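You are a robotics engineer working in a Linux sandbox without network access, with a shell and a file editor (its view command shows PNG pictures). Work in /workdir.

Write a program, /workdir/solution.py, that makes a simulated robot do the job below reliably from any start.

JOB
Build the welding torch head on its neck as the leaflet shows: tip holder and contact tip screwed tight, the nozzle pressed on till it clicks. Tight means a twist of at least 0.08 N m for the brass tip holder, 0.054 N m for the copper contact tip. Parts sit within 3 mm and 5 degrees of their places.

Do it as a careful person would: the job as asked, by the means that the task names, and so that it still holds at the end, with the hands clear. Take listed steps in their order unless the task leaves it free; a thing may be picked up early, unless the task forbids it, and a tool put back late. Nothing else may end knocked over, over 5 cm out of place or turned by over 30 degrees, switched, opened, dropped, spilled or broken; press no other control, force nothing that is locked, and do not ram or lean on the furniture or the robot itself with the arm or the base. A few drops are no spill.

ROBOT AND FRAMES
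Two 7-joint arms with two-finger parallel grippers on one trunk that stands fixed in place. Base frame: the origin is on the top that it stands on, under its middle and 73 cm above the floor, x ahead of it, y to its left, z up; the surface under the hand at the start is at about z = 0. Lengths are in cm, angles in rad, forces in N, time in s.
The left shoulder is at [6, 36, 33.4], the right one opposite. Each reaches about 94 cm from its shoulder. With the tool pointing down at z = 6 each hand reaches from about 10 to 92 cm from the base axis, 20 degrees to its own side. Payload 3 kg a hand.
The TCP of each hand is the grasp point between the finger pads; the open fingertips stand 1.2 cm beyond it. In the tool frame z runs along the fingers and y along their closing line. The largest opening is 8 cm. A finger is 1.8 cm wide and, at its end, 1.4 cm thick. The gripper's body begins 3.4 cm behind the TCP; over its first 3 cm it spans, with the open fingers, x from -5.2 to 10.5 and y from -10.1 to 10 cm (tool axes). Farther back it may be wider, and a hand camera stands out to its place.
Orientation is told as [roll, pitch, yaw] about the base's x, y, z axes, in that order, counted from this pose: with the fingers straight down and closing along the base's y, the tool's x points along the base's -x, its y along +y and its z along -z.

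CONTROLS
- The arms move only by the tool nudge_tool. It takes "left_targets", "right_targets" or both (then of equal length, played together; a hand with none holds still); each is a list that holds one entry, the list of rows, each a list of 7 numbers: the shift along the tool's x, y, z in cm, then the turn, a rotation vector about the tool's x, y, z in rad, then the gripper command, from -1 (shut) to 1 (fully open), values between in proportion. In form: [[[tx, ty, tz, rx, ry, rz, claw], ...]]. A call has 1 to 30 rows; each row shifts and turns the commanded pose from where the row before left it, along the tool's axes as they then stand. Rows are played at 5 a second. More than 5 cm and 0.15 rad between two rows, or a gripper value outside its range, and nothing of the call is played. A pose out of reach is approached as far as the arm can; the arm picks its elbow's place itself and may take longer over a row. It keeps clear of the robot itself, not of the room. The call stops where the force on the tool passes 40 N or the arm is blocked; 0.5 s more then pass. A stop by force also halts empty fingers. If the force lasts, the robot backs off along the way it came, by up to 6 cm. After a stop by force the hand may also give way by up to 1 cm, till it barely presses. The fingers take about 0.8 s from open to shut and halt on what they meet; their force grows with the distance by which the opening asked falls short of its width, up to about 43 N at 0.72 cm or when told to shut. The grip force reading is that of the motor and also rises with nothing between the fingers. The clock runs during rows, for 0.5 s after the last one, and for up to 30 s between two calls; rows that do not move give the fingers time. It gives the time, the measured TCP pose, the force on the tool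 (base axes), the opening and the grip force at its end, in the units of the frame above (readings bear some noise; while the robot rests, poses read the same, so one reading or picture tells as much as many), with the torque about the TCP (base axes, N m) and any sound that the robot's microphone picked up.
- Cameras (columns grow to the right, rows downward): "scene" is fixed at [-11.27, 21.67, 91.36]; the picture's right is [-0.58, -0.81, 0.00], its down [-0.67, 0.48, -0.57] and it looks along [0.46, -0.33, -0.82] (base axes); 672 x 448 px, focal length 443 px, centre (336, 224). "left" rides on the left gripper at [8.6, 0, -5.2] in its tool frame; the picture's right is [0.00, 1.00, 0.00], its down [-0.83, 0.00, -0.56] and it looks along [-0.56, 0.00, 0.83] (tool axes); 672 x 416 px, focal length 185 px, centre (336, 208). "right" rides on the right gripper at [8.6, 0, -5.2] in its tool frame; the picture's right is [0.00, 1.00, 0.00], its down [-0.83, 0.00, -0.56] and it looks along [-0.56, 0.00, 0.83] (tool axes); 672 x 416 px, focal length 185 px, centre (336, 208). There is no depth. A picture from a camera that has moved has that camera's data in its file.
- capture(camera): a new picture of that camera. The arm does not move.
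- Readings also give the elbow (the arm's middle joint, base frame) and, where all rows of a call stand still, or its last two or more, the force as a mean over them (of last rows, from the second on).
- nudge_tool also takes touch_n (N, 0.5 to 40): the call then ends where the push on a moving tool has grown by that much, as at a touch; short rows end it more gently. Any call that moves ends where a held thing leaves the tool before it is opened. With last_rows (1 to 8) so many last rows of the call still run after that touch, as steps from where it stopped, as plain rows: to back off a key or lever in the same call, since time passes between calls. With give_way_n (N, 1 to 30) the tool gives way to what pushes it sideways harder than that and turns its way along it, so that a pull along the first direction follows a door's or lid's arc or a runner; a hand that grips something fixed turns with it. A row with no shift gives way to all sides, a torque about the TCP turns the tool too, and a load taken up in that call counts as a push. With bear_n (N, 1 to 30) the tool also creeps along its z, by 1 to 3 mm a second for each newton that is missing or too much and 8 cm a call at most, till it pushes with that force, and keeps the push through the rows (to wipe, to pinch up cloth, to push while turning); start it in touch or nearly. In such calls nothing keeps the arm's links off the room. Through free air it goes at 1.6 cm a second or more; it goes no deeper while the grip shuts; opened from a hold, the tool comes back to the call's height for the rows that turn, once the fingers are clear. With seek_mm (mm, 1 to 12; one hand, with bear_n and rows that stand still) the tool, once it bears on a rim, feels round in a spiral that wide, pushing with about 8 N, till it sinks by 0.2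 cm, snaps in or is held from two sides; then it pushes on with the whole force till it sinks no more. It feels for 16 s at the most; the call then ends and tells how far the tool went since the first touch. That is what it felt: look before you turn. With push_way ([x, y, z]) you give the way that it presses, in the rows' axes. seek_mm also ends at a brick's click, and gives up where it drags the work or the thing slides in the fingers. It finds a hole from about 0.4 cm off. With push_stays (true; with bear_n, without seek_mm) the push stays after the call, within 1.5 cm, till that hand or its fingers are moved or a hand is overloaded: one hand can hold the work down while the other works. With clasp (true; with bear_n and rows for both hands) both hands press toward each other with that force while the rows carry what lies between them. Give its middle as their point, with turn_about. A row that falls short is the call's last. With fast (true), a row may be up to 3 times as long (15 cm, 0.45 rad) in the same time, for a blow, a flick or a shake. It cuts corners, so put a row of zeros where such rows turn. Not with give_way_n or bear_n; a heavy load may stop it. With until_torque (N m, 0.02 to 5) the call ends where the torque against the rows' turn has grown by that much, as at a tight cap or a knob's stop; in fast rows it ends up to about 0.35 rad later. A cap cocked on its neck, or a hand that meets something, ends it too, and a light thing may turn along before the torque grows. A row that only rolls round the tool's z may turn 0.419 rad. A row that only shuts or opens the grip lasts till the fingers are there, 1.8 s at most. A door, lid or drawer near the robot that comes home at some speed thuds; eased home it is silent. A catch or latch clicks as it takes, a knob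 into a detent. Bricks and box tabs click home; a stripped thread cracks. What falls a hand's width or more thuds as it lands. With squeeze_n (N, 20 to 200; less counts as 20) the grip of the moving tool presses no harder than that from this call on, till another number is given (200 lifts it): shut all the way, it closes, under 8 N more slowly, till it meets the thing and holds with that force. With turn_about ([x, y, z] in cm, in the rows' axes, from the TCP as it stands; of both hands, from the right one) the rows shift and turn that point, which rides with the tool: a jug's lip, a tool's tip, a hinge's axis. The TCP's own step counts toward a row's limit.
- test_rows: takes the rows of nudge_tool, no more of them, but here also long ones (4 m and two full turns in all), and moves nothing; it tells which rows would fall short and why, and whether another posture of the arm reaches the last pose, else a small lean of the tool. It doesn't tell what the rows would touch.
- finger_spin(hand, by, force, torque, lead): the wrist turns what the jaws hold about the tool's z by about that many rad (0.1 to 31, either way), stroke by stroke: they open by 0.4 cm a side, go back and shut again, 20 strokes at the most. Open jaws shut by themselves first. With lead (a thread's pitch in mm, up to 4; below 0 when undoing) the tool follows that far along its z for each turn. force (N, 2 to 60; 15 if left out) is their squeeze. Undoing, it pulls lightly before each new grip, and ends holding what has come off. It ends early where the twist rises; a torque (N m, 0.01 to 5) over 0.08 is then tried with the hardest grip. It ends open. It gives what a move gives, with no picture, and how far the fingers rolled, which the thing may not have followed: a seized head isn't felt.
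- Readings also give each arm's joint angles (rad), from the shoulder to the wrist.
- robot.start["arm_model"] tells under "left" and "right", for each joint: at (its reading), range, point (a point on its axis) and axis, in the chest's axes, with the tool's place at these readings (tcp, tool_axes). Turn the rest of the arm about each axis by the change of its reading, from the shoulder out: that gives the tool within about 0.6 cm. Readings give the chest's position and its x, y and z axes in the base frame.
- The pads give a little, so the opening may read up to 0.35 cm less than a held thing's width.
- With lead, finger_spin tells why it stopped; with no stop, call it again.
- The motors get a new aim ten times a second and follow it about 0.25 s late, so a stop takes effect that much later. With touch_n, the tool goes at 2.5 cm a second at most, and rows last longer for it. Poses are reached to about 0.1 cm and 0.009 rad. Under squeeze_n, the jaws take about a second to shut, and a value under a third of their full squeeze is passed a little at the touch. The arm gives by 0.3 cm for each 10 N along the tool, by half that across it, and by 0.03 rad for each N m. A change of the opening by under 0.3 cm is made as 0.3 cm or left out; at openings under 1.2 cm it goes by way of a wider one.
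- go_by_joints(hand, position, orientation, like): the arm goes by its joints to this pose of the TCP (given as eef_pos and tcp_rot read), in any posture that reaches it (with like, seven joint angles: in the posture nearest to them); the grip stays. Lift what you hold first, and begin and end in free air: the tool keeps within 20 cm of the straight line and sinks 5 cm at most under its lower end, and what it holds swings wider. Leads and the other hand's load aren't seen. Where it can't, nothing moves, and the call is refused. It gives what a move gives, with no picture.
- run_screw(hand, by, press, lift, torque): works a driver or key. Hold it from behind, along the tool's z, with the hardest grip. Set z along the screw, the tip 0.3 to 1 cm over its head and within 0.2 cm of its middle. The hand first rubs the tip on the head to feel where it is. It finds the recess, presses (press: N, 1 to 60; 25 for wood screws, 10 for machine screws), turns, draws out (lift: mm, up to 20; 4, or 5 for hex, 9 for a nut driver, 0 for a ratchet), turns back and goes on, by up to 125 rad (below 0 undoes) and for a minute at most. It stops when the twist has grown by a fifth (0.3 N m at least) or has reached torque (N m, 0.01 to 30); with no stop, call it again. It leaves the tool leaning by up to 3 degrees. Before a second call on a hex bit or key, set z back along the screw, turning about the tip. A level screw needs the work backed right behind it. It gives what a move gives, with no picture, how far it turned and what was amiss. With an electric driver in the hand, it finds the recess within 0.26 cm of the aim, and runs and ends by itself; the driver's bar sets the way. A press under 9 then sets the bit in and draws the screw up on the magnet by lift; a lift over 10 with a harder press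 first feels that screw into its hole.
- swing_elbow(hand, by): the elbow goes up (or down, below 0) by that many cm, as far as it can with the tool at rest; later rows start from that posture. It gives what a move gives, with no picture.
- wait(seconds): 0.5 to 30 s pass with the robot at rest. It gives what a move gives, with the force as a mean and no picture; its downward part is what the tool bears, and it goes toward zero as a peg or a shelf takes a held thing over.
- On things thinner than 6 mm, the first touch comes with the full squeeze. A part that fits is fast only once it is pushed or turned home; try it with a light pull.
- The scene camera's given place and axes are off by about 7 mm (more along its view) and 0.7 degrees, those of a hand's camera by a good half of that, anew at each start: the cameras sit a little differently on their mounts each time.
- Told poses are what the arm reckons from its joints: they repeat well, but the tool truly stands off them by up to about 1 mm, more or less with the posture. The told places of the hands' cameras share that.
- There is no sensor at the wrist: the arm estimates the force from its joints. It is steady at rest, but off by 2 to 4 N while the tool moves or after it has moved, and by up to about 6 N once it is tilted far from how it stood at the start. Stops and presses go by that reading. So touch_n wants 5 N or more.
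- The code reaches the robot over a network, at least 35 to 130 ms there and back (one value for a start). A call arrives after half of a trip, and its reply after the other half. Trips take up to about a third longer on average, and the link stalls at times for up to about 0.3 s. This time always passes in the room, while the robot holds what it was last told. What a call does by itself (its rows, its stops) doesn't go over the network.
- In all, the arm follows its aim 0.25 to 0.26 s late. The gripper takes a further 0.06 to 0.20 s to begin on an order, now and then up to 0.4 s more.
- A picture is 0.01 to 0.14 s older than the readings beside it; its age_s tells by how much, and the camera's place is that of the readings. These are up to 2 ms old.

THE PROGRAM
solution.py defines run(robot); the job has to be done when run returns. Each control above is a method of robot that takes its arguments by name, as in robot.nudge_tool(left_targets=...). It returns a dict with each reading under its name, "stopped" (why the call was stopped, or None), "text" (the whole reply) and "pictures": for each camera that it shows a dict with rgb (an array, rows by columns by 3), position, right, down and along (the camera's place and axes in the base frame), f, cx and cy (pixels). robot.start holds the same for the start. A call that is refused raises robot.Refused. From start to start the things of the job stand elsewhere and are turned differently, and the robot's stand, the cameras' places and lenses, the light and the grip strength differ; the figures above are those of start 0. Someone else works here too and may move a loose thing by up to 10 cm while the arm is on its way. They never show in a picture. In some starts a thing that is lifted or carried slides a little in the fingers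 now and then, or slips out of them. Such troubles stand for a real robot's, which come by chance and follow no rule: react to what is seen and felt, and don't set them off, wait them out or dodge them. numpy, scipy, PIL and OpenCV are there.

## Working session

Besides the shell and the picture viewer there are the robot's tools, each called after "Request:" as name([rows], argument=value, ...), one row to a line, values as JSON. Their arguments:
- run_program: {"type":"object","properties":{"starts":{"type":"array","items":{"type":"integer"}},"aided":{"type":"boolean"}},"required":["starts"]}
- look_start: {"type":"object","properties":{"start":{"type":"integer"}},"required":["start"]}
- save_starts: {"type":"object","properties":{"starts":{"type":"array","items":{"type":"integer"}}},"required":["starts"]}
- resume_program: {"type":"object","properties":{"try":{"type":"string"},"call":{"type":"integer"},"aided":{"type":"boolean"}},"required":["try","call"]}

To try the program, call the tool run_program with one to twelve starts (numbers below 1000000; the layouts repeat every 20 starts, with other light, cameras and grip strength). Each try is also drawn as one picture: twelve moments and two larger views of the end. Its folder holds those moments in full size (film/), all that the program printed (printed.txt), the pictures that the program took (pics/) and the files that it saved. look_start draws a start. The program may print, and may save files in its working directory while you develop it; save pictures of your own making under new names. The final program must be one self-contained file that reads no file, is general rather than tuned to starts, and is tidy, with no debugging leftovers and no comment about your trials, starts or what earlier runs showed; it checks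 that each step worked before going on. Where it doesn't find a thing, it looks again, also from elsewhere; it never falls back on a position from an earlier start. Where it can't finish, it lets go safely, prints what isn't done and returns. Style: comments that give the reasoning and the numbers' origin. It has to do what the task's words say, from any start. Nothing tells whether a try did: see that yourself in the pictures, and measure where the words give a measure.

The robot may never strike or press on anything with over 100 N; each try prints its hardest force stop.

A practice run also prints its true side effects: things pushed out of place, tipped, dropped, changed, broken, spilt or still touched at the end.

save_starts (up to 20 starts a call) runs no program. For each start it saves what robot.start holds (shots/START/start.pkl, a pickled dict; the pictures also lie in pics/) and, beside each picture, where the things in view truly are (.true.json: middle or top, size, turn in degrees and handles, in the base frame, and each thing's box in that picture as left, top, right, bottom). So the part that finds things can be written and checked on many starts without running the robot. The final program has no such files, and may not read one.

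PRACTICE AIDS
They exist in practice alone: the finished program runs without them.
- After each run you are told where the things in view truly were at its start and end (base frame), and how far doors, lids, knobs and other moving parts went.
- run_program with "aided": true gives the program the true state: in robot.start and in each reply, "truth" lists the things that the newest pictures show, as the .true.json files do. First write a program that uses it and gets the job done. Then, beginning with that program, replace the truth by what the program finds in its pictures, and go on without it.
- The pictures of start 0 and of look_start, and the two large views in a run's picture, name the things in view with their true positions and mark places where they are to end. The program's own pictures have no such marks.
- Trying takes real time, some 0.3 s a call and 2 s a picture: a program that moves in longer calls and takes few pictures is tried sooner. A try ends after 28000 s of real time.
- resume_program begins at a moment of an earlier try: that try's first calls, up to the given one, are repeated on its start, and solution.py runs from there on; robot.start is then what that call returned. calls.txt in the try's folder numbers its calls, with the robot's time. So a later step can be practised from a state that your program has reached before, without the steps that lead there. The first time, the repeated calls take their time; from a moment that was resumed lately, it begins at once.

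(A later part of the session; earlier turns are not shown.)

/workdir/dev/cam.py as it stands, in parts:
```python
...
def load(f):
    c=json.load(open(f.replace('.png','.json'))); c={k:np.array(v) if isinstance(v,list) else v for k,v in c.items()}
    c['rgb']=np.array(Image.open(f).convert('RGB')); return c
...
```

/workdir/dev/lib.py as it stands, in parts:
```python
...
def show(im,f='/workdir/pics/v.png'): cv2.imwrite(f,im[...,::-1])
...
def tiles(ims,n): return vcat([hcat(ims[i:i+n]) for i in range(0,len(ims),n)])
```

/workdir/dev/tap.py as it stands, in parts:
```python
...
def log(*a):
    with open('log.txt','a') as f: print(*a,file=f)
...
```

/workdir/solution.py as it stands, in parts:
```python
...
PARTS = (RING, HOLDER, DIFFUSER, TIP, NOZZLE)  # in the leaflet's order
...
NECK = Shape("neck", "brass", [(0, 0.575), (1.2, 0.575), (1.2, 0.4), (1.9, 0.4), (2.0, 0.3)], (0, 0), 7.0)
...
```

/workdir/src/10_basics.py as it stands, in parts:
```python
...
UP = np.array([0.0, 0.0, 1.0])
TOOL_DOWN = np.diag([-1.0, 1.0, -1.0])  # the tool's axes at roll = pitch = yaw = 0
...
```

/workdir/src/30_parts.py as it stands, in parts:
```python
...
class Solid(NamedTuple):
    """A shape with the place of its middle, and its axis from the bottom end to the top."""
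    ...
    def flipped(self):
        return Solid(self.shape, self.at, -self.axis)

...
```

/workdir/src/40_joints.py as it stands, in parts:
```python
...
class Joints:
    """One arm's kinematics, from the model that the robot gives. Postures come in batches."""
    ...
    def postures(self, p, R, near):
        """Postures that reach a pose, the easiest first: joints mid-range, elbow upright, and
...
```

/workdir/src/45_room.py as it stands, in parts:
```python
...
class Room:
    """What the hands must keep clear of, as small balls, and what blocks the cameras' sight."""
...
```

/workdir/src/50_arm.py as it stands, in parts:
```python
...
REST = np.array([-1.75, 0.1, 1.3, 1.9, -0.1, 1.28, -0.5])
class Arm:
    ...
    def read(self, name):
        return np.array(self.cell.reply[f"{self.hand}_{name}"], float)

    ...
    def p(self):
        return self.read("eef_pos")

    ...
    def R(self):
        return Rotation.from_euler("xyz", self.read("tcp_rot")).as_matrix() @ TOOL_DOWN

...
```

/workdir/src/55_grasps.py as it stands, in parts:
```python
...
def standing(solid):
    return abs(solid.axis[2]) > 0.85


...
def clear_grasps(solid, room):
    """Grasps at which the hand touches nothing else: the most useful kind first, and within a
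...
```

```bash
cd /workdir; cat > dev/t11.py <<'E'
exec(open('/workdir/dev/lib.py').read())
import time,collections
st=pickle.load(open('shots/0/start.pkl','rb')); J={h:Joints(st,h) for h in('left','right')}
for s in map(int,sys.argv[1:]):
    d=pickle.load(open(f'/tmp/room_{s}.pkl','rb')); room=Room(); room.__dict__.update(d); room.neck=Solid(NECK,d['neck'],UP)
    room.loose={sh:Solid(sh,*d['loose'][sh.name]) for sh in PARTS}
    for sh in PARTS:
        so=room.loose[sh]
        if standing(so): so=so._replace(axis=UP)
        for so in ([so] if standing(so) else [so,so.flipped()]):
            t=time.time(); out=None
            for k,g in enumerate(clear_grasps(so,room)):
                H=[h for h in J if J[h].postures(g.p,g.R,REST)]
                if H: out=(g.purpose,k,H,round(g.cost,2),g.p.round(1),np.degrees(Rotation.from_matrix(g.R@TOOL_DOWN).as_euler('xyz')).round()); break
            if not out or out[0] not in('fit','pass') or out[3]>-1: print(s,sh.name,so.axis.round(2),out,'%.1fs'%(time.time()-t))
        room.loose.pop(sh); room.built.append(sh)
E
python dev/t11.py 66 62 77 52 75 60 72 45 49
```

```text
66 contact tip [-0.75 -0.66 -0.02] ('shift', 0, ['left', 'right'], np.float64(-0.6), array([24. ,  2.1,  1.4]), array([ 0., -1., 17.])) 0.9s
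66 contact tip [0.75 0.66 0.02] ('shift', 0, ['left', 'right'], np.float64(-0.6), array([24. ,  2.1,  1.4]), array([ 0., -1., 17.])) 1.0s
62 tip holder [-0.99 -0.14 -0.06] ('shift', 0, ['left', 'right'], np.float64(-1.5), array([41.3,  8.6,  1.4]), array([-0., -4.,  8.])) 1.1s
62 gas diffuser [0. 0. 1.] ('fit', 0, ['left', 'right'], np.float64(-0.15), array([42.2, -4.7,  2.1]), array([  0.,   0., 180.])) 0.1s
62 contact tip [-0.84  0.53  0.15] ('pass', 0, ['left', 'right'], np.float64(-0.09), array([37.3,  4.3,  1.5]), array([  0.,  -9., 148.])) 0.0s
52 tip holder [-0.78 -0.63  0.  ] ('shift', 0, ['left', 'right'], np.float64(-0.74), array([23.6,  6.6,  1.3]), array([ -0.,   0., -51.])) 0.9s
52 tip holder [ 0.78  0.63 -0.  ] ('shift', 0, ['left', 'right'], np.float64(-0.74), array([23.6,  6.6,  1.3]), array([ -0.,   0., -51.])) 1.0s
52 gas diffuser [0. 0. 1.] ('fit', 0, ['left', 'right'], np.float64(-0.41), array([ 32.3, -10.4,   2.1]), array([  0.,   0., 135.])) 0.1s
52 contact tip [ 0.96  0.29 -0.01] None 4.0s
52 contact tip [-0.96 -0.29  0.01] None 3.0s
75 tip holder [-0.29 -0.95 -0.05] ('shift', 0, ['left', 'right'], np.float64(-0.02), array([25.5, -8.3,  1.4]), array([  -1.,    3., -119.])) 1.0s
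75 tip holder [0.29 0.95 0.05] ('shift', 0, ['left', 'right'], np.float64(-0.02), array([25.5, -8.3,  1.4]), array([ 1., -3., 61.])) 1.0s
75 contact tip [-0.6  -0.8  -0.06] ('pass', 0, ['left', 'right'], np.float64(-0.83), array([20.9, -8.3,  1.4]), array([   0.,    3., -127.])) 0.0s
75 contact tip [0.6  0.8  0.06] ('pass', 0, ['left', 'right'], np.float64(-0.88), array([19.8, -9.8,  1.4]), array([ 0., -3., 53.])) 0.0s
75 gas nozzle [-0.87 -0.49 -0.03] ('shift', 0, ['left', 'right'], np.float64(-1.08), array([ 45.5, -13.7,   1.4]), array([ 0., -2., 17.])) 1.1s
75 gas nozzle [0.87 0.49 0.03] ('shift', 0, ['left', 'right'], np.float64(-1.08), array([ 45.5, -13.7,   1.4]), array([ 0., -2., 17.])) 1.1s
60 tip holder [-0.32 -0.94 -0.11] ('shift', 0, ['left', 'right'], np.float64(0.09), array([ 34.8, -13.9,   1.7]), array([   0.,   36., -108.])) 1.2s
60 tip holder [0.32 0.94 0.11] ('pass', 0, ['left', 'right'], np.float64(-0.14), array([ 34.6, -14.8,   1.4]), array([ 0., -6., 72.])) 0.0s
60 contact tip [ 0.96  0.27 -0.01] ('pass', 0, ['left', 'right'], np.float64(-0.16), array([ 38.5, -22.7,   1.4]), array([-0.,  0., 16.])) 0.0s
60 contact tip [-0.96 -0.27  0.01] ('shift', 0, ['left', 'right'], np.float64(-0.41), array([ 39.4, -22.5,   1.5]), array([ 0., 10., 16.])) 1.4s
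60 gas nozzle [ 1.   -0.03  0.01] ('pass', 0, ['left', 'right'], np.float64(-0.09), array([ 26.5, -23.5,   1.3]), array([ 0., -0., -2.])) 0.0s
60 gas nozzle [-1.    0.03 -0.01] ('shift', 0, ['left', 'right'], np.float64(-0.68), array([ 26.8, -23.5,   1.3]), array([ -0.,   0., 166.])) 0.9s
72 tip holder [0.77 0.63 0.02] ('shift', 0, ['left', 'right'], np.float64(-0.67), array([23.5,  6.5,  1.6]), array([  1.,   0., -51.])) 0.8s
72 tip holder [-0.77 -0.63 -0.02] ('shift', 0, ['left', 'right'], np.float64(-0.67), array([23.5,  6.5,  1.6]), array([  1.,   0., -51.])) 0.8s
72 gas diffuser [0. 0. 1.] ('fit', 0, ['left', 'right'], np.float64(-0.37), array([ 32.2, -10.4,   2.1]), array([  0.,   0., 135.])) 0.1s
72 contact tip [ 0.95  0.32 -0.04] None 3.8s
72 contact tip [-0.95 -0.32  0.04] None 3.9s
45 contact tip [-0.99  0.11  0.09] ('shift', 0, ['left', 'right'], np.float64(-0.93), array([29.1, 16.8,  1.5]), array([-0., -5., -6.])) 1.0s
45 gas nozzle [-0.01  1.    0.  ] ('pass', 0, ['left', 'right'], np.float64(-0.64), array([18.7,  8.5,  1.3]), array([ 0., -0., 90.])) 0.0s
49 insulator ring [0. 0. 1.] None 0.1s
49 tip holder [ 0.97  0.2  -0.14] ('shift', 0, ['left', 'right'], np.float64(-0.38), array([ 35.7, -15.8,   1.6]), array([-2., 18., -1.])) 1.5s
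49 tip holder [-0.97 -0.2   0.14] ('shift', 0, ['left', 'right'], np.float64(-0.38), array([ 35.7, -15.8,   1.6]), array([-2., 18., -1.])) 1.4s
49 gas diffuser [0. 0. 1.] ('fit', 0, ['left', 'right'], np.float64(-0.35), array([ 30.3, -15.4,   2. ]), array([ 0.,  0., 30.])) 0.1s
49 contact tip [-0.97  0.08 -0.22] ('shift', 0, ['left', 'right'], np.float64(-0.04), array([ 26.4, -11. ,   1.5]), array([  0., -13.,  -5.])) 1.2s
49 contact tip [ 0.97 -0.08  0.22] ('pass', 0, ['left', 'right'], np.float64(-0.6), array([ 26.6, -11. ,   1.5]), array([  0., -13.,  -5.])) 0.0s
```

```bash
cd /workdir; cat > dev/t12.py <<'E'
exec(open('/workdir/dev/lib.py').read())
import os
ims=[]
for r in ('012_start10','018_start10','019_start10'):
    L=pickle.load(open(f'runs/{r}/log.pkl','rb')); print(r,[(i,c['hand'][0],c['tag']) for i,c in enumerate(L)], L[0].keys())
L=pickle.load(open(f'runs/012_start10/log.pkl','rb'))
st=pickle.load(open('shots/1/start.pkl','rb'))
ims=[c['rgb'] for c in L if c['tag'] in('other',)]+[c['rgb'] for c in L if c['hand']=='left' and c['tag']=='holder'][:1]
for s in (1,5):
    st=pickle.load(open(f'shots/{s}/start.pkl','rb')); ims.append(st['pictures']['scene']['rgb'][:416])
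show(tiles(ims,2))
E
python dev/t12.py
```

```text
012_start10 [(0, 'r', 'holder'), (1, 'r', 'holder'), (2, 'r', 'holder'), (3, 'r', 'heldA'), (4, 'r', 'heldA'), (5, 'l', 'tr'), (6, 'l', 'tr'), (7, 'l', 'tr'), (8, 'r', 'heldA'), (9, 'l', 'both'), (10, 'l', 'heldB'), (11, 'r', 'other'), (12, 'l', 'tr'), (13, 'l', 'tr')] dict_keys(['position', 'right', 'down', 'along', 'f', 'cx', 'cy', 'age_s', 'rgb', 'hand', 'truth', 'tag', 'tool', 'open', 'q'])
018_start10 [(0, 'r', 'tr'), (1, 'r', 'tr'), (2, 'r', 'contact tip'), (3, 'r', 'contact tip'), (4, 'r', 'heldA'), (5, 'r', 'heldA'), (6, 'l', 'tr'), (7, 'l', 'tr'), (8, 'l', 'tr'), (9, 'r', 'heldA'), (10, 'l', 'both'), (11, 'l', 'heldB'), (12, 'r', 'other'), (13, 'l', 'tr'), (14, 'l', 'tr'), (15, 'l', 'tr')] dict_keys(['position', 'right', 'down', 'along', 'f', 'cx', 'cy', 'age_s', 'rgb', 'hand', 'truth', 'tag', 'tool', 'open', 'q'])
019_start10 [(0, 'l', 'tr'), (1, 'l', 'tr'), (2, 'l', 'tr'), (3, 'l', 'stack'), (4, 'l', 'nozzle'), (5, 'l', 'nozzle'), (6, 'l', 'heldA'), (7, 'l', 'heldA'), (8, 'r', 'tr'), (9, 'r', 'tr'), (10, 'r', 'tr'), (11, 'l', 'heldA'), (12, 'r', 'both'), (13, 'r', 'heldB'), (14, 'l', 'other'), (15, 'r', 'tr'), (16, 'r', 'tr'), (17, 'r', 'tr')] dict_keys(['position', 'right', 'down', 'along', 'f', 'cx', 'cy', 'age_s', 'rgb', 'hand', 'truth', 'tag', 'tool', 'open', 'q'])
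```

View /workdir/pics/v.png

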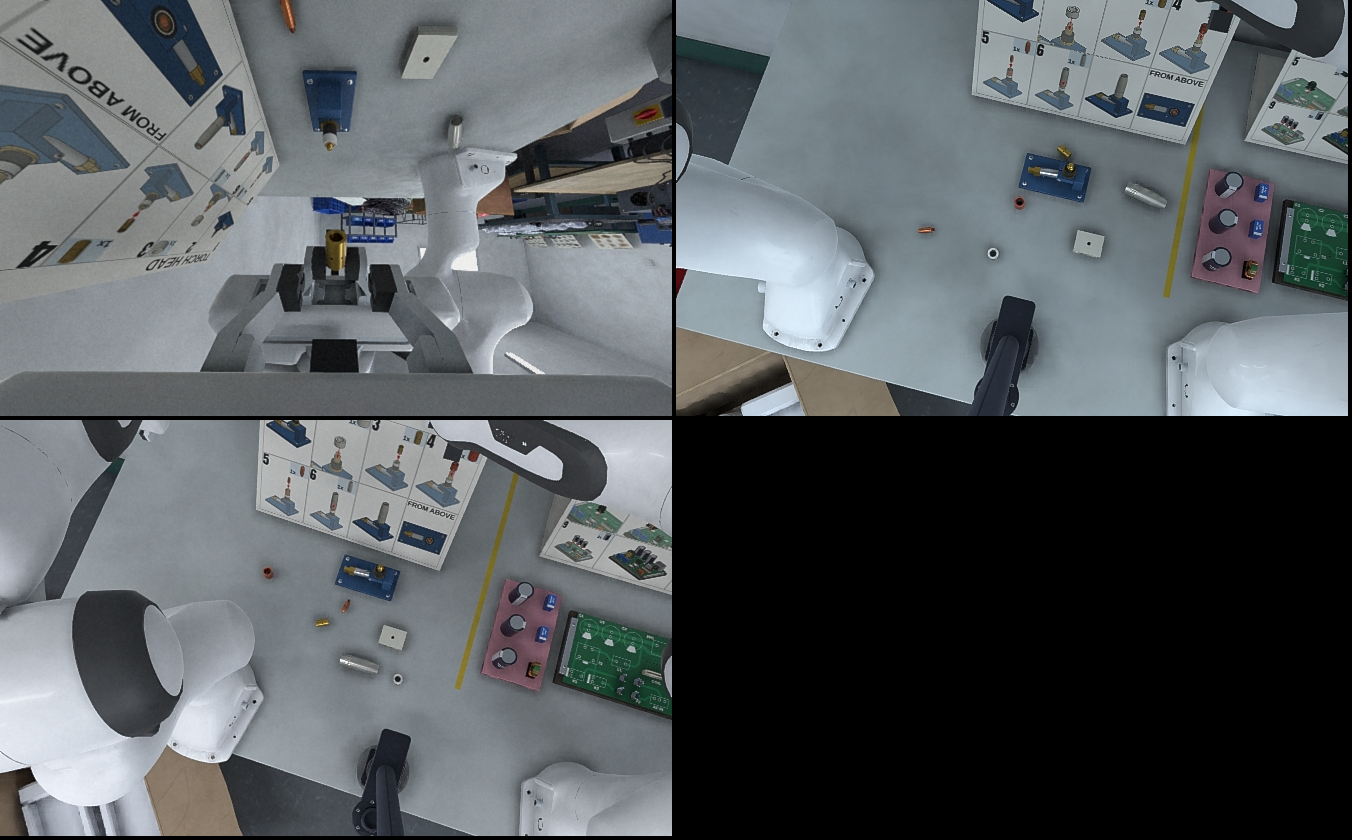

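```bash
cd /workdir; wc -l src/*.py dev/*.py; cat src/10_basics.py src/20_camera.py
```

```text
    49 src/10_basics.py
   156 src/20_camera.py
   194 src/30_parts.py
    64 src/40_joints.py
   259 src/45_room.py
   151 src/50_arm.py
    89 src/55_grasps.py
    67 dev/_h.py
    58 dev/ba.py
    58 dev/base.py
    21 dev/cam.py
    16 dev/e1.py
    31 dev/e2.py
    26 dev/e3.py
    18 dev/e4.py
    29 dev/e5.py
    26 dev/fing.py
    48 dev/fing2.py
    31 dev/head.py
    45 dev/kin.py
    20 dev/layouts.py
    85 dev/lib.py
    20 dev/mont.py
    38 dev/p1.py
     8 dev/p10.py
    23 dev/p2.py
     6 dev/p3.py
     6 dev/p4.py
     5 dev/p5.py
    14 dev/p6.py
    11 dev/p7.py
    11 dev/p8.py
     7 dev/p9.py
    16 dev/q1.py
    15 dev/s1.py
    16 dev/t1.py
    10 dev/t10.py
    16 dev/t11.py
    11 dev/t12.py
     6 dev/t2.py
    15 dev/t3.py
     9 dev/t4.py
     9 dev/t5.py
     7 dev/t6.py
    13 dev/t7.py
    17 dev/t8.py
    16 dev/t9.py
    28 dev/tap.py
     9 dev/vw.py
  1903 total
from typing import NamedTuple

import cv2
import numpy as np
from scipy import ndimage
from scipy.optimize import least_squares
from scipy.spatial.transform import Rotation

UP = np.array([0.0, 0.0, 1.0])
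TOOL_DOWN = np.diag([-1.0, 1.0, -1.0])  # the tool's axes at roll = pitch = yaw = 0


def unit(v):
    return v / np.linalg.norm(v, axis=-1, keepdims=True)


def turn(rotvec):
    return Rotation.from_rotvec(rotvec).as_matrix()


def rotvec_of(R):
    return Rotation.from_matrix(R).as_rotvec()


def angle_between(A, B):
    return np.linalg.norm(rotvec_of(A.T @ B))


def heading(angle):
    return np.array([np.cos(angle), np.sin(angle), 0.0])


def frame(z, x):
    """Axes with this z, and an x as near as can be to the one given."""
    z = unit(np.asarray(z, float))
    x = unit(x - z * np.dot(x, z))
    return np.column_stack([x, np.cross(z, x), z])


def down(yaw):
    """The tool pointing straight down; its camera then looks toward heading(yaw)."""
    return frame(-UP, -heading(yaw))


def across(axis):
    """Two unit vectors square to an axis and to each other."""
    F = frame(axis, np.eye(3)[np.argmin(np.abs(axis))])
    return F[:, 0], F[:, 1]


# ---------------------------------------------------------------- cameras

# The hand camera as built, in the tool frame (from the robot's description).
CAMERA_AT = np.array([8.63, 0.0, -5.18])
CAMERA_AXES = frame([-0.5618, 0.0, 0.8273], np.array([0.0, 1.0, 0.0]))


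def mounted(error):
    """Place and axes of a hand camera in the tool frame, given how it sits off on its mount."""
    return CAMERA_AT + CAMERA_AXES @ error[:3], CAMERA_AXES @ turn(error[3:6])


def sample(image, pixels):
    """An image's values between pixel centres, which lie at half-integer places."""
    grid = (pixels.reshape(-1, pixels.shape[-2], 2) - 0.5).astype(np.float32)
    found = cv2.remap(image, grid, None, cv2.INTER_LINEAR, borderMode=cv2.BORDER_REPLICATE)
    return found.reshape(pixels.shape[:-1] + image.shape[2:])


def gripper_boxes(opening):
    """The gripper as boxes (low and high corners) in the tool frame, after the robot's
    description and pictures of the other hand: fingers, body, the box on its back, wrist, camera."""
    w = opening / 2 - 0.05
    boxes = [((-0.9, w, -0.6), (0.9, w + 1.4, 1.2)), ((-0.9, -w - 1.4, -0.6), (0.9, -w, 1.2)),
             ((-1.1, w + 0.2, -3.4), (1.1, w + 2.7, -0.6)), ((-1.1, -w - 2.7, -3.4), (1.1, -w - 0.2, -0.6)),
             ((-2.1, -10.3, -11), (2.1, 10.3, -3.4)), ((-3.2, -4.5, -11), (3.2, 4.5, -5.0)),
             ((-5.3, -1.7, -8), (0, 1.7, -3.4)), ((-5.2, -5.2, -30), (5.2, 5.2, -10)),
             ((0, -2.6, -10), (10.7, 2.6, -3.4))]
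    return np.array(boxes)


def behind(screen, eye, points):
    """Which points are hidden from the eye by a screen: (place, axes, boxes in that frame)."""
    p, R, boxes = screen
    rays = R.T @ (points - eye).reshape(-1, 3).T + 1e-9
    low, high = np.moveaxis(boxes - (eye - p) @ R, 1, 0)[..., None] / rays
    enter, leave = np.minimum(low, high).max(1), np.maximum(low, high).min(1)
    return np.any((enter < leave) & (enter < 1) & (leave > 0), 0).reshape(points.shape[:-1])


class View:
    """A picture with the place and axes (right, down, along) of its camera, and the screens
    known to stand in it. `gain` turns the bench's colour into a mid grey."""

    def __init__(self, picture, at, axes, screens=(), gain=1.0):
        self.rgb = (picture["rgb"] * gain).astype(np.float32)
        self.f = picture["f"]
        self.centre = np.array([picture["cx"], picture["cy"]])
        self.at, self.axes, self.screens = at, axes, list(screens)

    def project(self, points):
        local = (points - self.at) @ self.axes
        return local[..., :2] / np.maximum(local[..., 2:], 0.1) * self.f + self.centre

    def inside(self, pixels, margin=2):
        size = np.array(self.rgb.shape[1::-1])
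        return np.all((pixels > margin) & (pixels < size - margin), axis=-1)

    def sees(self, points):
        """Which points are in the picture and behind no screen."""
        seen = ((points - self.at) @ self.axes[:, 2] > 1) & self.inside(self.project(points))
        for screen in self.screens:
            seen &= ~behind(screen, self.at, points)
        return seen

    def unscreened(self):
        """The picture's pixels that show no screen."""
        pixels = np.stack(np.meshgrid(*[np.arange(n) + 0.5 for n in self.rgb.shape[1::-1]]), -1)
        rays = np.dstack([(pixels - self.centre) / self.f, np.ones(pixels.shape[:2])]) @ self.axes.T
        return cv2.erode(np.float32(self.sees(self.at + 100 * rays)), np.ones((9, 9)))

    def normals(self, points, tangents, outward):
        """Picture places of points on an edge, and the edge's normals toward the side `outward`."""
        pixels = self.project(points)
        along = unit(self.project(points + 0.01 * tangents) - pixels + 1e-9)
        normal = along[:, ::-1] * [-1, 1]
        side = np.sum(normal * (self.project(points + 0.01 * outward) - pixels), 1)
        return pixels, normal * np.where(side < 0, -1, 1)[:, None]

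    def find_edges(self, pixels, normals, reach, channels, rise):
        """The steepest step within `reach` pixels along each normal, and its steepness.

        `channels` maps colours to the values that matter, `rise` their slopes to the one sought."""
        steps = np.arange(-reach - 2, reach + 2.01, 0.25)
        line = pixels[:, None] + steps[:, None] * normals[:, None]
        aside = (normals[:, ::-1] * [-1, 1])[:, None]
        profile = sum(sample(self.rgb, line + k * aside) for k in (-1, 0, 1)) / 3
        slope = rise(4 * ndimage.gaussian_filter1d(channels(profile), 3, axis=1, order=1))
        liked = slope * (1 - 0.4 * (steps / reach) ** 2)  # of two like steps, the nearer
        peak = (slope >= np.roll(slope, 1, 1)) & (slope > np.roll(slope, -1, 1)) & (np.abs(steps) <= reach)
        rows, i = np.arange(len(pixels)), np.argmax(np.where(peak, liked, -1e9)[:, 1:-1], 1) + 1
        a, b, c = slope[rows, i - 1], slope[rows, i], slope[rows, i + 1]
        offset = steps[i] + 0.125 * (a - c) / np.minimum(a - 2 * b + c, -1e-6)
        good = peak[rows, i] & self.inside(pixels, reach + 2)
        return pixels + np.where(good, offset, 0)[:, None] * normals, np.where(good, b, 0)


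def finger_edges(opening):
    """Sharp edges of the gripper in the tool frame: points, tangents, outward sides, and
    whether the inner side is a black pad. The sizes were measured with a calibrated camera."""
    x, tip, root = 0.822, 1.02, -0.515  # the pad's half width and its two ends
    rows = []
    for side in (1, -1):
        flip, shift = np.array([1, side, 1]), np.array([0, side * opening / 2, 0])
        for a, b, out, n in (((x, 0.1, tip), (x, 0.7, tip), (0, 0, 1), 5),
                             ((-x, 0.05, root), (-x, 0.6, root), (-1, 0, 0), 5),
                             ((x, 0.92, tip), (x, 0.92, root), (0, 1, 0), 12),
                             ((x, 0.785, root), (-x, 0.785, root), (0, 1, 0), 8)):
            a, b = a * flip + shift, b * flip + shift
            rows += [(a + (b - a) * t, b - a, out * flip, True) for t in np.linspace(0.15, 0.85, n)]
    rows += [((1.677, y, -3.448), (0, 1, 0), (0, 0, 1), False) for y in np.linspace(-7.5, 7.5, 30)]
    return [np.array(column) for column in zip(*rows)]


def calibrate(pictures):
    """How a hand camera sits on its mount, from (picture, opening) pairs of the empty fingers.

    Returns the mount's error and the share of the pads' edges that fit it."""
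    # A start from the black pads: their middles give the camera's shift across its view and,
    # by how far apart they look, along it. Only the pads are dark against every background.
    picture, opening = max(pictures, key=lambda pair: pair[1])
    view = View(picture, *mounted(np.zeros(6)))
    greys = [other["rgb"].mean(2) for other, width in pictures if width > opening - 0.2]
    dark = np.all([grey < 0.55 * np.median(grey[240:350]) for grey in greys], 0).astype(np.float32)
    pads = np.array([[0.0, side * (opening / 2 + 0.4), 0.25] for side in (-1, 1)])
    cover = cv2.blur(dark, (21, 43))
    seen = []
    for u, v in view.project(pads).astype(int):
        window = cover[v - 20:v + 21, u - 20:u + 21]
        seen.append(np.argwhere(window >= 0.98 * window.max()).mean(0)[::-1] + [u - 19.5, v - 19.5])
    shift = least_squares(lambda e: (View(picture, *mounted(np.r_[e, 0, 0, 0])).project(pads) - seen).ravel(),
                          np.zeros(3)).x
    error = np.r_[shift, 0, 0, 0, 0]  # the last is by how much blur moves the pads' edges

    for reach in (6, 4, 2.5, 2):
        found = []
        for picture, opening in pictures:
            points, tangents, outward, pad = finger_edges(opening)
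            view = View(picture, *mounted(error))
            pixels, normals = view.normals(points, tangents, outward)
            edges, steep = view.find_edges(pixels, normals, reach, lambda rgb: rgb.mean(2),
                                           lambda slope: np.where(pad[:, None], slope, np.abs(slope)))
            keep = steep > 3
            found.append((picture, points[keep], edges[keep], normals[keep], pad[keep]))

        def misses(e):
            return [np.sum((View(pic, *mounted(e)).project(p) - edge) * n, 1) + e[6] * pad
                    for pic, p, edge, n, pad in found]

        # The mount is stated to be good to some 0.25 cm and 0.005 rad an axis; edges to 0.3 px.
        error = least_squares(lambda e: np.concatenate(misses(e) + [0.3 * e / ([0.5] * 3 + [0.005] * 3 + [0.3])]),
                              error, loss="cauchy", f_scale=0.3, x_scale=[1, 1, 1, 0.1, 0.1, 0.1, 10]).x
    fitting = sum(np.sum(np.abs(m[f[4]]) < 0.6) for m, f in zip(misses(error), found))
    return error[:6], fitting / (len(pictures) * np.sum(pad))
```

```bash
cd /workdir; cat src/30_parts.py src/40_joints.py
```

```text
# ---------------------------------------------------------------- the parts, and finding them

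def warmth(rgb):
    """Red less blue as a share of the brightness. Shadows and highlights don't change it: it is
    -0.3 on the blue stand, nil on the bench, and 0.02 to 0.04 on nickel and on cream plastic."""
    return (rgb[..., 0] - rgb[..., 2]) / (rgb.sum(-1) + 30)


class Finish(NamedTuple):
    """A vivid finish has a hue in degrees, and a mix of red, green and blue that is nil on grey.
    A pale one shows by its warmth, and by steps of brightness as far as these can be trusted."""
    hue: float = None
    mix: tuple = None
    trust: float = 0.0

    def channels(self, rgb):
        """How much of the finish there is, scaled like a grey level, and the grey level."""
        tint = rgb @ self.mix if self.mix else 1500 * np.clip(warmth(rgb), -0.015, 0.04)
        return np.float32(np.stack([tint, rgb.mean(-1)], -1))

    def step(self, slopes, mouth):
        """The step sought across an edge, from the channels' slopes away from the surface: the
        finish fades at the outline, and a bore's mouth is dark."""
        return np.where(mouth, -slopes[..., 1], self.trust * np.abs(slopes[..., 1]) - slopes[..., 0])

    def shows(self, rgb):
        """How much each pixel looks like this finish, from 0 to 1."""
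        hue, saturation, _ = cv2.cvtColor(rgb, cv2.COLOR_RGB2HSV).transpose(2, 0, 1)
        vivid = np.clip((saturation - 0.2) / 0.2, 0, 1)
        if self.mix:
            return vivid * np.exp(-(((hue - self.hue + 180) % 360 - 180) / 13) ** 2)
        # The blurred edge of a vivid thing looks pale and warm, too.
        return (1 - ndimage.maximum_filter(vivid, 5)) * np.clip(warmth(rgb) / 0.02, -0.5, 1)


BRASS, COPPER, RED = Finish(45, (0.5, 0.5, -1)), Finish(22, (1, -0.3, -0.7)), Finish(8, (1, -0.7, -0.3))
CREAM, NICKEL = Finish(trust=0.5), Finish(trust=0.1)  # nickel's highlights are not its outline


class Shape:
    """A turned part: (height, radius) up its outside, the radii of the mouths of its bores at the
    bottom and at the top, and where its bottom end belongs. All were measured in pictures.
    `grips` are the TCP's heights up the part for a hand across its lower half and for one from above."""

    def __init__(self, name, finish, profile, bores, seat, grips=(None, None)):
        self.name, self.finish, self.bores, self.seat = name, finish, bores, seat
        self.low_grip, self.top_grip = grips
        self.length, self.radius = profile[-1][0], max(r for _, r in profile)
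        closed = np.array([(0, 0), *profile, (self.length, 0)])
        self.s, self.r = closed[:, 0] - self.length / 2, closed[:, 1]
        self.reversible = bores[0] == bores[1] and profile[0][1] == profile[-1][1]


RING = Shape("insulator ring", CREAM, [(0, 0.975), (1.2, 0.975)], (0.65, 0.65), 7.0, (-0.3, 1.35))
HOLDER = Shape("tip holder", BRASS, [(0, 0.7), (2.52, 0.7), (2.6, 0.62)], (0.48, 0.35), 8.2, (0.38, 2.6))
DIFFUSER = Shape("gas diffuser", RED, [(0, 0.975), (2.2, 0.975)], (0.77, 0.77), 8.2, (0.2, 2.0))
TIP = Shape("contact tip", COPPER, [(0, 0.21), (0.1, 0.3), (0.7, 0.3), (0.7, 0.5), (2.45, 0.5), (3.1, 0.27)],
            (0, 0), 10.1, (0.62, 2.9))
NOZZLE = Shape("gas nozzle", NICKEL, [(0, 1.23), (5.2, 1.23), (7.8, 0.93)], (1.04, 0.78), 5.5, (2.0, 4.9))
PARTS = (RING, HOLDER, DIFFUSER, TIP, NOZZLE)  # in the leaflet's order
# The neck's brass end: the shoulder that takes the ring, and the threaded stud.
NECK = Shape("neck", BRASS, [(0, 0.575), (1.2, 0.575), (1.2, 0.4), (1.9, 0.4), (2.0, 0.3)], (0, 0), 7.0)


class Solid(NamedTuple):
    """A shape with the place of its middle, and its axis from the bottom end to the top."""
    shape: Shape
    at: np.ndarray
    axis: np.ndarray

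    def point(self, height):
        return self.at + np.multiply.outer(np.asarray(height) - self.shape.length / 2, self.axis)

    def out_of(self, p, R):
        """From the frame of a tool at this pose into the base frame."""
        return Solid(self.shape, p + R @ self.at, R @ self.axis)

    def into(self, p, R):
        return Solid(self.shape, (self.at - p) @ R, self.axis @ R)

    def flipped(self):
        return Solid(self.shape, self.at, -self.axis)

    def contains(self, points):
        s = (points - self.at) @ self.axis
        r = np.linalg.norm(points - self.at - s[..., None] * self.axis, axis=-1)
        return r < np.interp(s, self.shape.s, self.shape.r, 0, 0) - 0.03

    def edges(self, view):
        """What a view shows of the outline and of a bore's mouth: points, tangents, sides away
        from the part's own surface, and which of them belong to the mouth."""
        shape, axis = self.shape, self.axis
        height = (view.at - self.at) @ axis
        front = view.at - self.at - height * axis
        distance, front = np.linalg.norm(front), unit(front + 1e-9)
        aside = np.cross(axis, front)

        def radial(angle):
            return np.multiply.outer(np.cos(angle), front) + np.multiply.outer(np.sin(angle), aside)

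        rows = []  # height, radius, angle, tangent (round, along, out), side (out, along), mouth
        s, r = shape.s, shape.r
        ds, dr = unit(np.column_stack([np.diff(s), np.diff(r)])).T
        round_ = np.linspace(0, 2 * np.pi, 36, endpoint=False)
        facing = (ds * (distance * np.cos(round_)[:, None] - r[1:]) - dr * (height - s[1:])) > 0
        for i in range(1, len(ds)):
            # A rim is outline where only one of the two faces that meet in it is turned to the eye.
            rows += [(s[i], r[i], a, 1, 0, 0, ds[i - 1] + ds[i], -dr[i - 1] - dr[i], 0)
                     for a in round_[facing[:, i - 1] != facing[:, i]][::1 if r[i] > 0.45 else 2]]
            # A cone or cylinder is outline along the two lines where the line of sight grazes it.
            graze = (r[i] + dr[i] / max(ds[i], 1e-9) * (height - s[i])) / max(distance, 1e-9)
            if ds[i] > 0 and abs(graze) < 1:
                n = int((s[i + 1] - s[i]) / (0.2 * shape.radius) + 0.5)
                rows += [(s[i] + t * (s[i + 1] - s[i]), r[i] + t * (r[i + 1] - r[i]), sign * np.arccos(graze),
                          0, ds[i], dr[i], ds[i], -dr[i], 0) for t in (np.arange(n) + 0.5) / max(n, 1) for sign in (1, -1)]
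        for end, bore in zip((-1, 1), shape.bores):
            if bore and end * height - shape.length / 2 > 0.3 * distance:
                rows += [(end * shape.length / 2, bore, a, 1, 0, 0, -1, 0, 1) for a in round_[::2]]
        table = np.array(rows)
        out, round_ = radial(table[:, 2]), radial(table[:, 2] + np.pi / 2)
        points = self.at + table[:, :1] * axis + table[:, 1:2] * out
        tangents = table[:, 3:4] * round_ + table[:, 4:5] * axis + table[:, 5:6] * out
        sides, mouth = table[:, 6:7] * out + table[:, 7:8] * axis, table[:, 8] > 0
        sight = points + np.linspace(-2, 2, 20)[:, None, None] * unit(view.at - points)
        keep = view.sees(points) & (mouth | ~self.contains(sight).any(0))
        return points[keep], tangents[keep], sides[keep], mouth[keep]


def search(guesses, views, shifts=np.zeros((1, 3)), blur=1.0):
    """Try each guess at each shift. Returns (score, solid) for each guess, the best first.

    The score is the mean cosine between the picture's gradient and the edge's normal, so it
    hardly depends on the light; gradients no steeper than the grain count for little."""
    finish = guesses[0].shape.finish
    scores, counts = np.zeros((len(guesses), len(shifts))), np.zeros((len(guesses), 1))
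    for view in views:
        smooth = cv2.GaussianBlur(finish.channels(view.rgb), (0, 0), blur)
        slopes = [cv2.Sobel(smooth, cv2.CV_32F, *d, ksize=1) / 2 for d in ((1, 0), (0, 1))]
        for k, guess in enumerate(guesses):
            points, tangents, sides, mouth = guess.edges(view)
            if len(points) < 8:
                continue
            pixels, normals = view.normals(points, tangents, sides)
            pixels = pixels + (view.project(guess.at + shifts) - view.project(guess.at))[:, None]
            (gx, gy), (nx, ny) = (sample(slope, pixels) for slope in slopes), np.float32(normals.T[..., None])
            over, along = finish.step(gx * nx + gy * ny, mouth), finish.step(gx * ny - gy * nx, mouth)
            scores[k] += np.sum(over / np.sqrt(over ** 2 + along ** 2 + 16 / blur), 1)
            counts[k] += len(points)
    scores /= counts + 15  # so that a few edge points can't score high by chance
    found = [(row.max(), guess._replace(at=guess.at + shifts[row.argmax()])) for row, guess in zip(scores, guesses)]
    return sorted(found, key=lambda pair: -pair[0])


def refine(solid, views, axes, spread, reaches=(3, 2, 1.5)):
    """Fit a solid to the edges in the views. `spread` is how far it is expected to be off: three
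    shifts along and three turns about `axes`. Returns it, and the share of its edges that fit."""
    def moved(e):
        return axes @ (e[:3] * spread[:3]), turn(axes @ (e[3:] * spread[3:]))

    guess, finish, e, spread = solid, solid.shape.finish, np.zeros(6), np.asarray(spread)
    for reach in reaches:
        found, count = [], 0
        shift, R = moved(e)
        for view in views:
            points, tangents, sides, mouth = solid.edges(view)
            if len(points) < 8:
                continue
            pixels, normals = view.normals(points, tangents, sides)
            edges, steep = view.find_edges(pixels, normals, reach, finish.channels,
                                           lambda slopes: finish.step(slopes, mouth[:, None]))
            keep = steep > 2.5  # grey levels a pixel; the grain reaches about 1.5
            # A mouth's edge is a chamfer, whose look changes with the light, so it weighs less.
            weight = np.minimum(steep / 8, 1) * np.where(mouth, 0.5, 1)
            found.append((view, (points[keep] - solid.at) @ R, edges[keep], normals[keep], weight[keep]))
            count += len(points)

        def misses(e, weighted):
            shift, R = moved(e)
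            return np.concatenate([np.zeros(0)] + [
                np.sum((view.project(guess.at + shift + local @ R.T) - edge) * normal, 1) * weight ** weighted
                for view, local, edge, normal, weight in found])

        # Neighbouring edge points err alike, so each counts as good to 1 px only. Far ones are
        # weighed down afresh in each round.
        for _ in range(4):
            miss = misses(e, True)
            slopes = np.column_stack([(misses(e + 1e-3 * d, True) - miss) / 1e-3 for d in np.eye(6)])
            trust = 1 / (1 + (misses(e, False) / (0.3 * reach)) ** 2)
            e = e - np.linalg.solve(slopes.T * trust @ slopes + np.eye(6), slopes.T * trust @ miss + e)
        shift, R = moved(e)
        solid = Solid(guess.shape, guess.at + shift, R @ guess.axis)
    return solid, np.sum(np.abs(misses(e, False)) < 0.8) / max(count, 20)


# ---------------------------------------------------------------- the arm's joints

class Joints:
    """One arm's kinematics, from the model that the robot gives. Postures come in batches."""

    def __init__(self, start, hand):
        model = start["arm_model"][hand]
        chest, origin = np.array(start["chest axes"]).T, np.array(start["chest position"])
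        self.rest, self.range = np.array(model["at"]), np.array(model["range"])
        self.points = np.array(model["point"]) @ chest.T + origin
        self.axes = unit(np.array(model["axis"]) @ chest.T)
        self.tcp = chest @ model["tcp"] + origin
        self.tool = turn(rotvec_of(chest @ np.array(model["tool_axes"]).T))
        self.shoulder = self.points[0]

    def forward(self, q):
        """The TCP, the tool's axes, and a point and the axis of each joint."""
        turns = turn(((q - self.rest)[..., None] * self.axes).reshape(-1, 3)).reshape(-1, 7, 3, 3)
        R, shift = np.tile(np.eye(3), (len(q), 1, 1)), np.zeros((len(q), 3))
        points, axes = np.empty((2, len(q), 7, 3))
        for i in range(7):
            points[:, i], axes[:, i] = R @ self.points[i] + shift, R @ self.axes[i]
            R = R @ turns[:, i]
            shift = points[:, i] - R @ self.points[i]
        return R @ self.tcp + shift, R @ self.tool, points, axes

    def solve(self, p, R, q, lean):
        """Newton's method from postures q, with the elbow `lean` cm to the left of the upright
        plane through shoulder and wrist (None: as it is). Returns the postures and which of
        them reach the pose."""
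        left = unit(np.cross(UP, p - 20 * R[:, 2] - self.shoulder))
        if lean is None:
            lean = (self.forward(q)[2][:, 3] - self.shoulder) @ left
        for _ in range(30):
            at, tool, points, axes = self.forward(q)
            miss = np.column_stack([(p - at) / 30, rotvec_of(R @ tool.transpose(0, 2, 1)),
                                    (lean - (points[:, 3] - self.shoulder) @ left) / 30])
            elbow = np.cross(axes, points[:, 3:4] - points) @ left * (np.arange(7) < 3)
            J = np.concatenate([np.cross(axes, at[:, None] - points) / 30, axes, elbow[..., None] / 30], 2)
            step = np.linalg.solve(J @ J.transpose(0, 2, 1) + 1e-3 * np.eye(7), J @ miss[..., None])[..., 0]
            q = q + step / np.maximum(1, 2 * np.abs(step).max(1, keepdims=True))
            q = np.clip(q, self.range[:, 0] + 0.08, self.range[:, 1] - 0.08)
            if np.abs(step).max() < 1e-3:
                break
        return q, np.linalg.norm(miss[:, :6], axis=1) < 3e-3

    def postures(self, p, R, near):
        """Postures that reach a pose, the easiest first: joints mid-range, elbow upright, and
        not far from `near`."""
        out = p - 20 * R[:, 2] - self.shoulder  # the wrist lies 20 cm behind the TCP
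        bearing = self.axes[0, 2] * np.arctan2(out[1], out[0])
        lean, roll = np.meshgrid([0.0, -7, 7, -14, 14], [-2.7, -0.8, 1.1])
        seeds = np.array([[bearing, 0.3, 0, 2.3, 0, 0.7, r] for r in roll.ravel()])
        q, reached = self.solve(p, R, seeds, lean.ravel())
        strain = (q - self.range.mean(1)) / np.ptp(self.range, axis=1) * 2
        cost = (np.sum(strain ** 8 + 0.02 * (q - near) ** 2, 1) + 0.1 * q[:, 2] ** 2
                + 0.3 * (lean.ravel() / 14) ** 2)
        found = []
        for i in np.argsort(cost):
            if reached[i] and all(np.abs(q[i] - other).max() > 0.15 for other in found):
                found.append(q[i])
        return found
```

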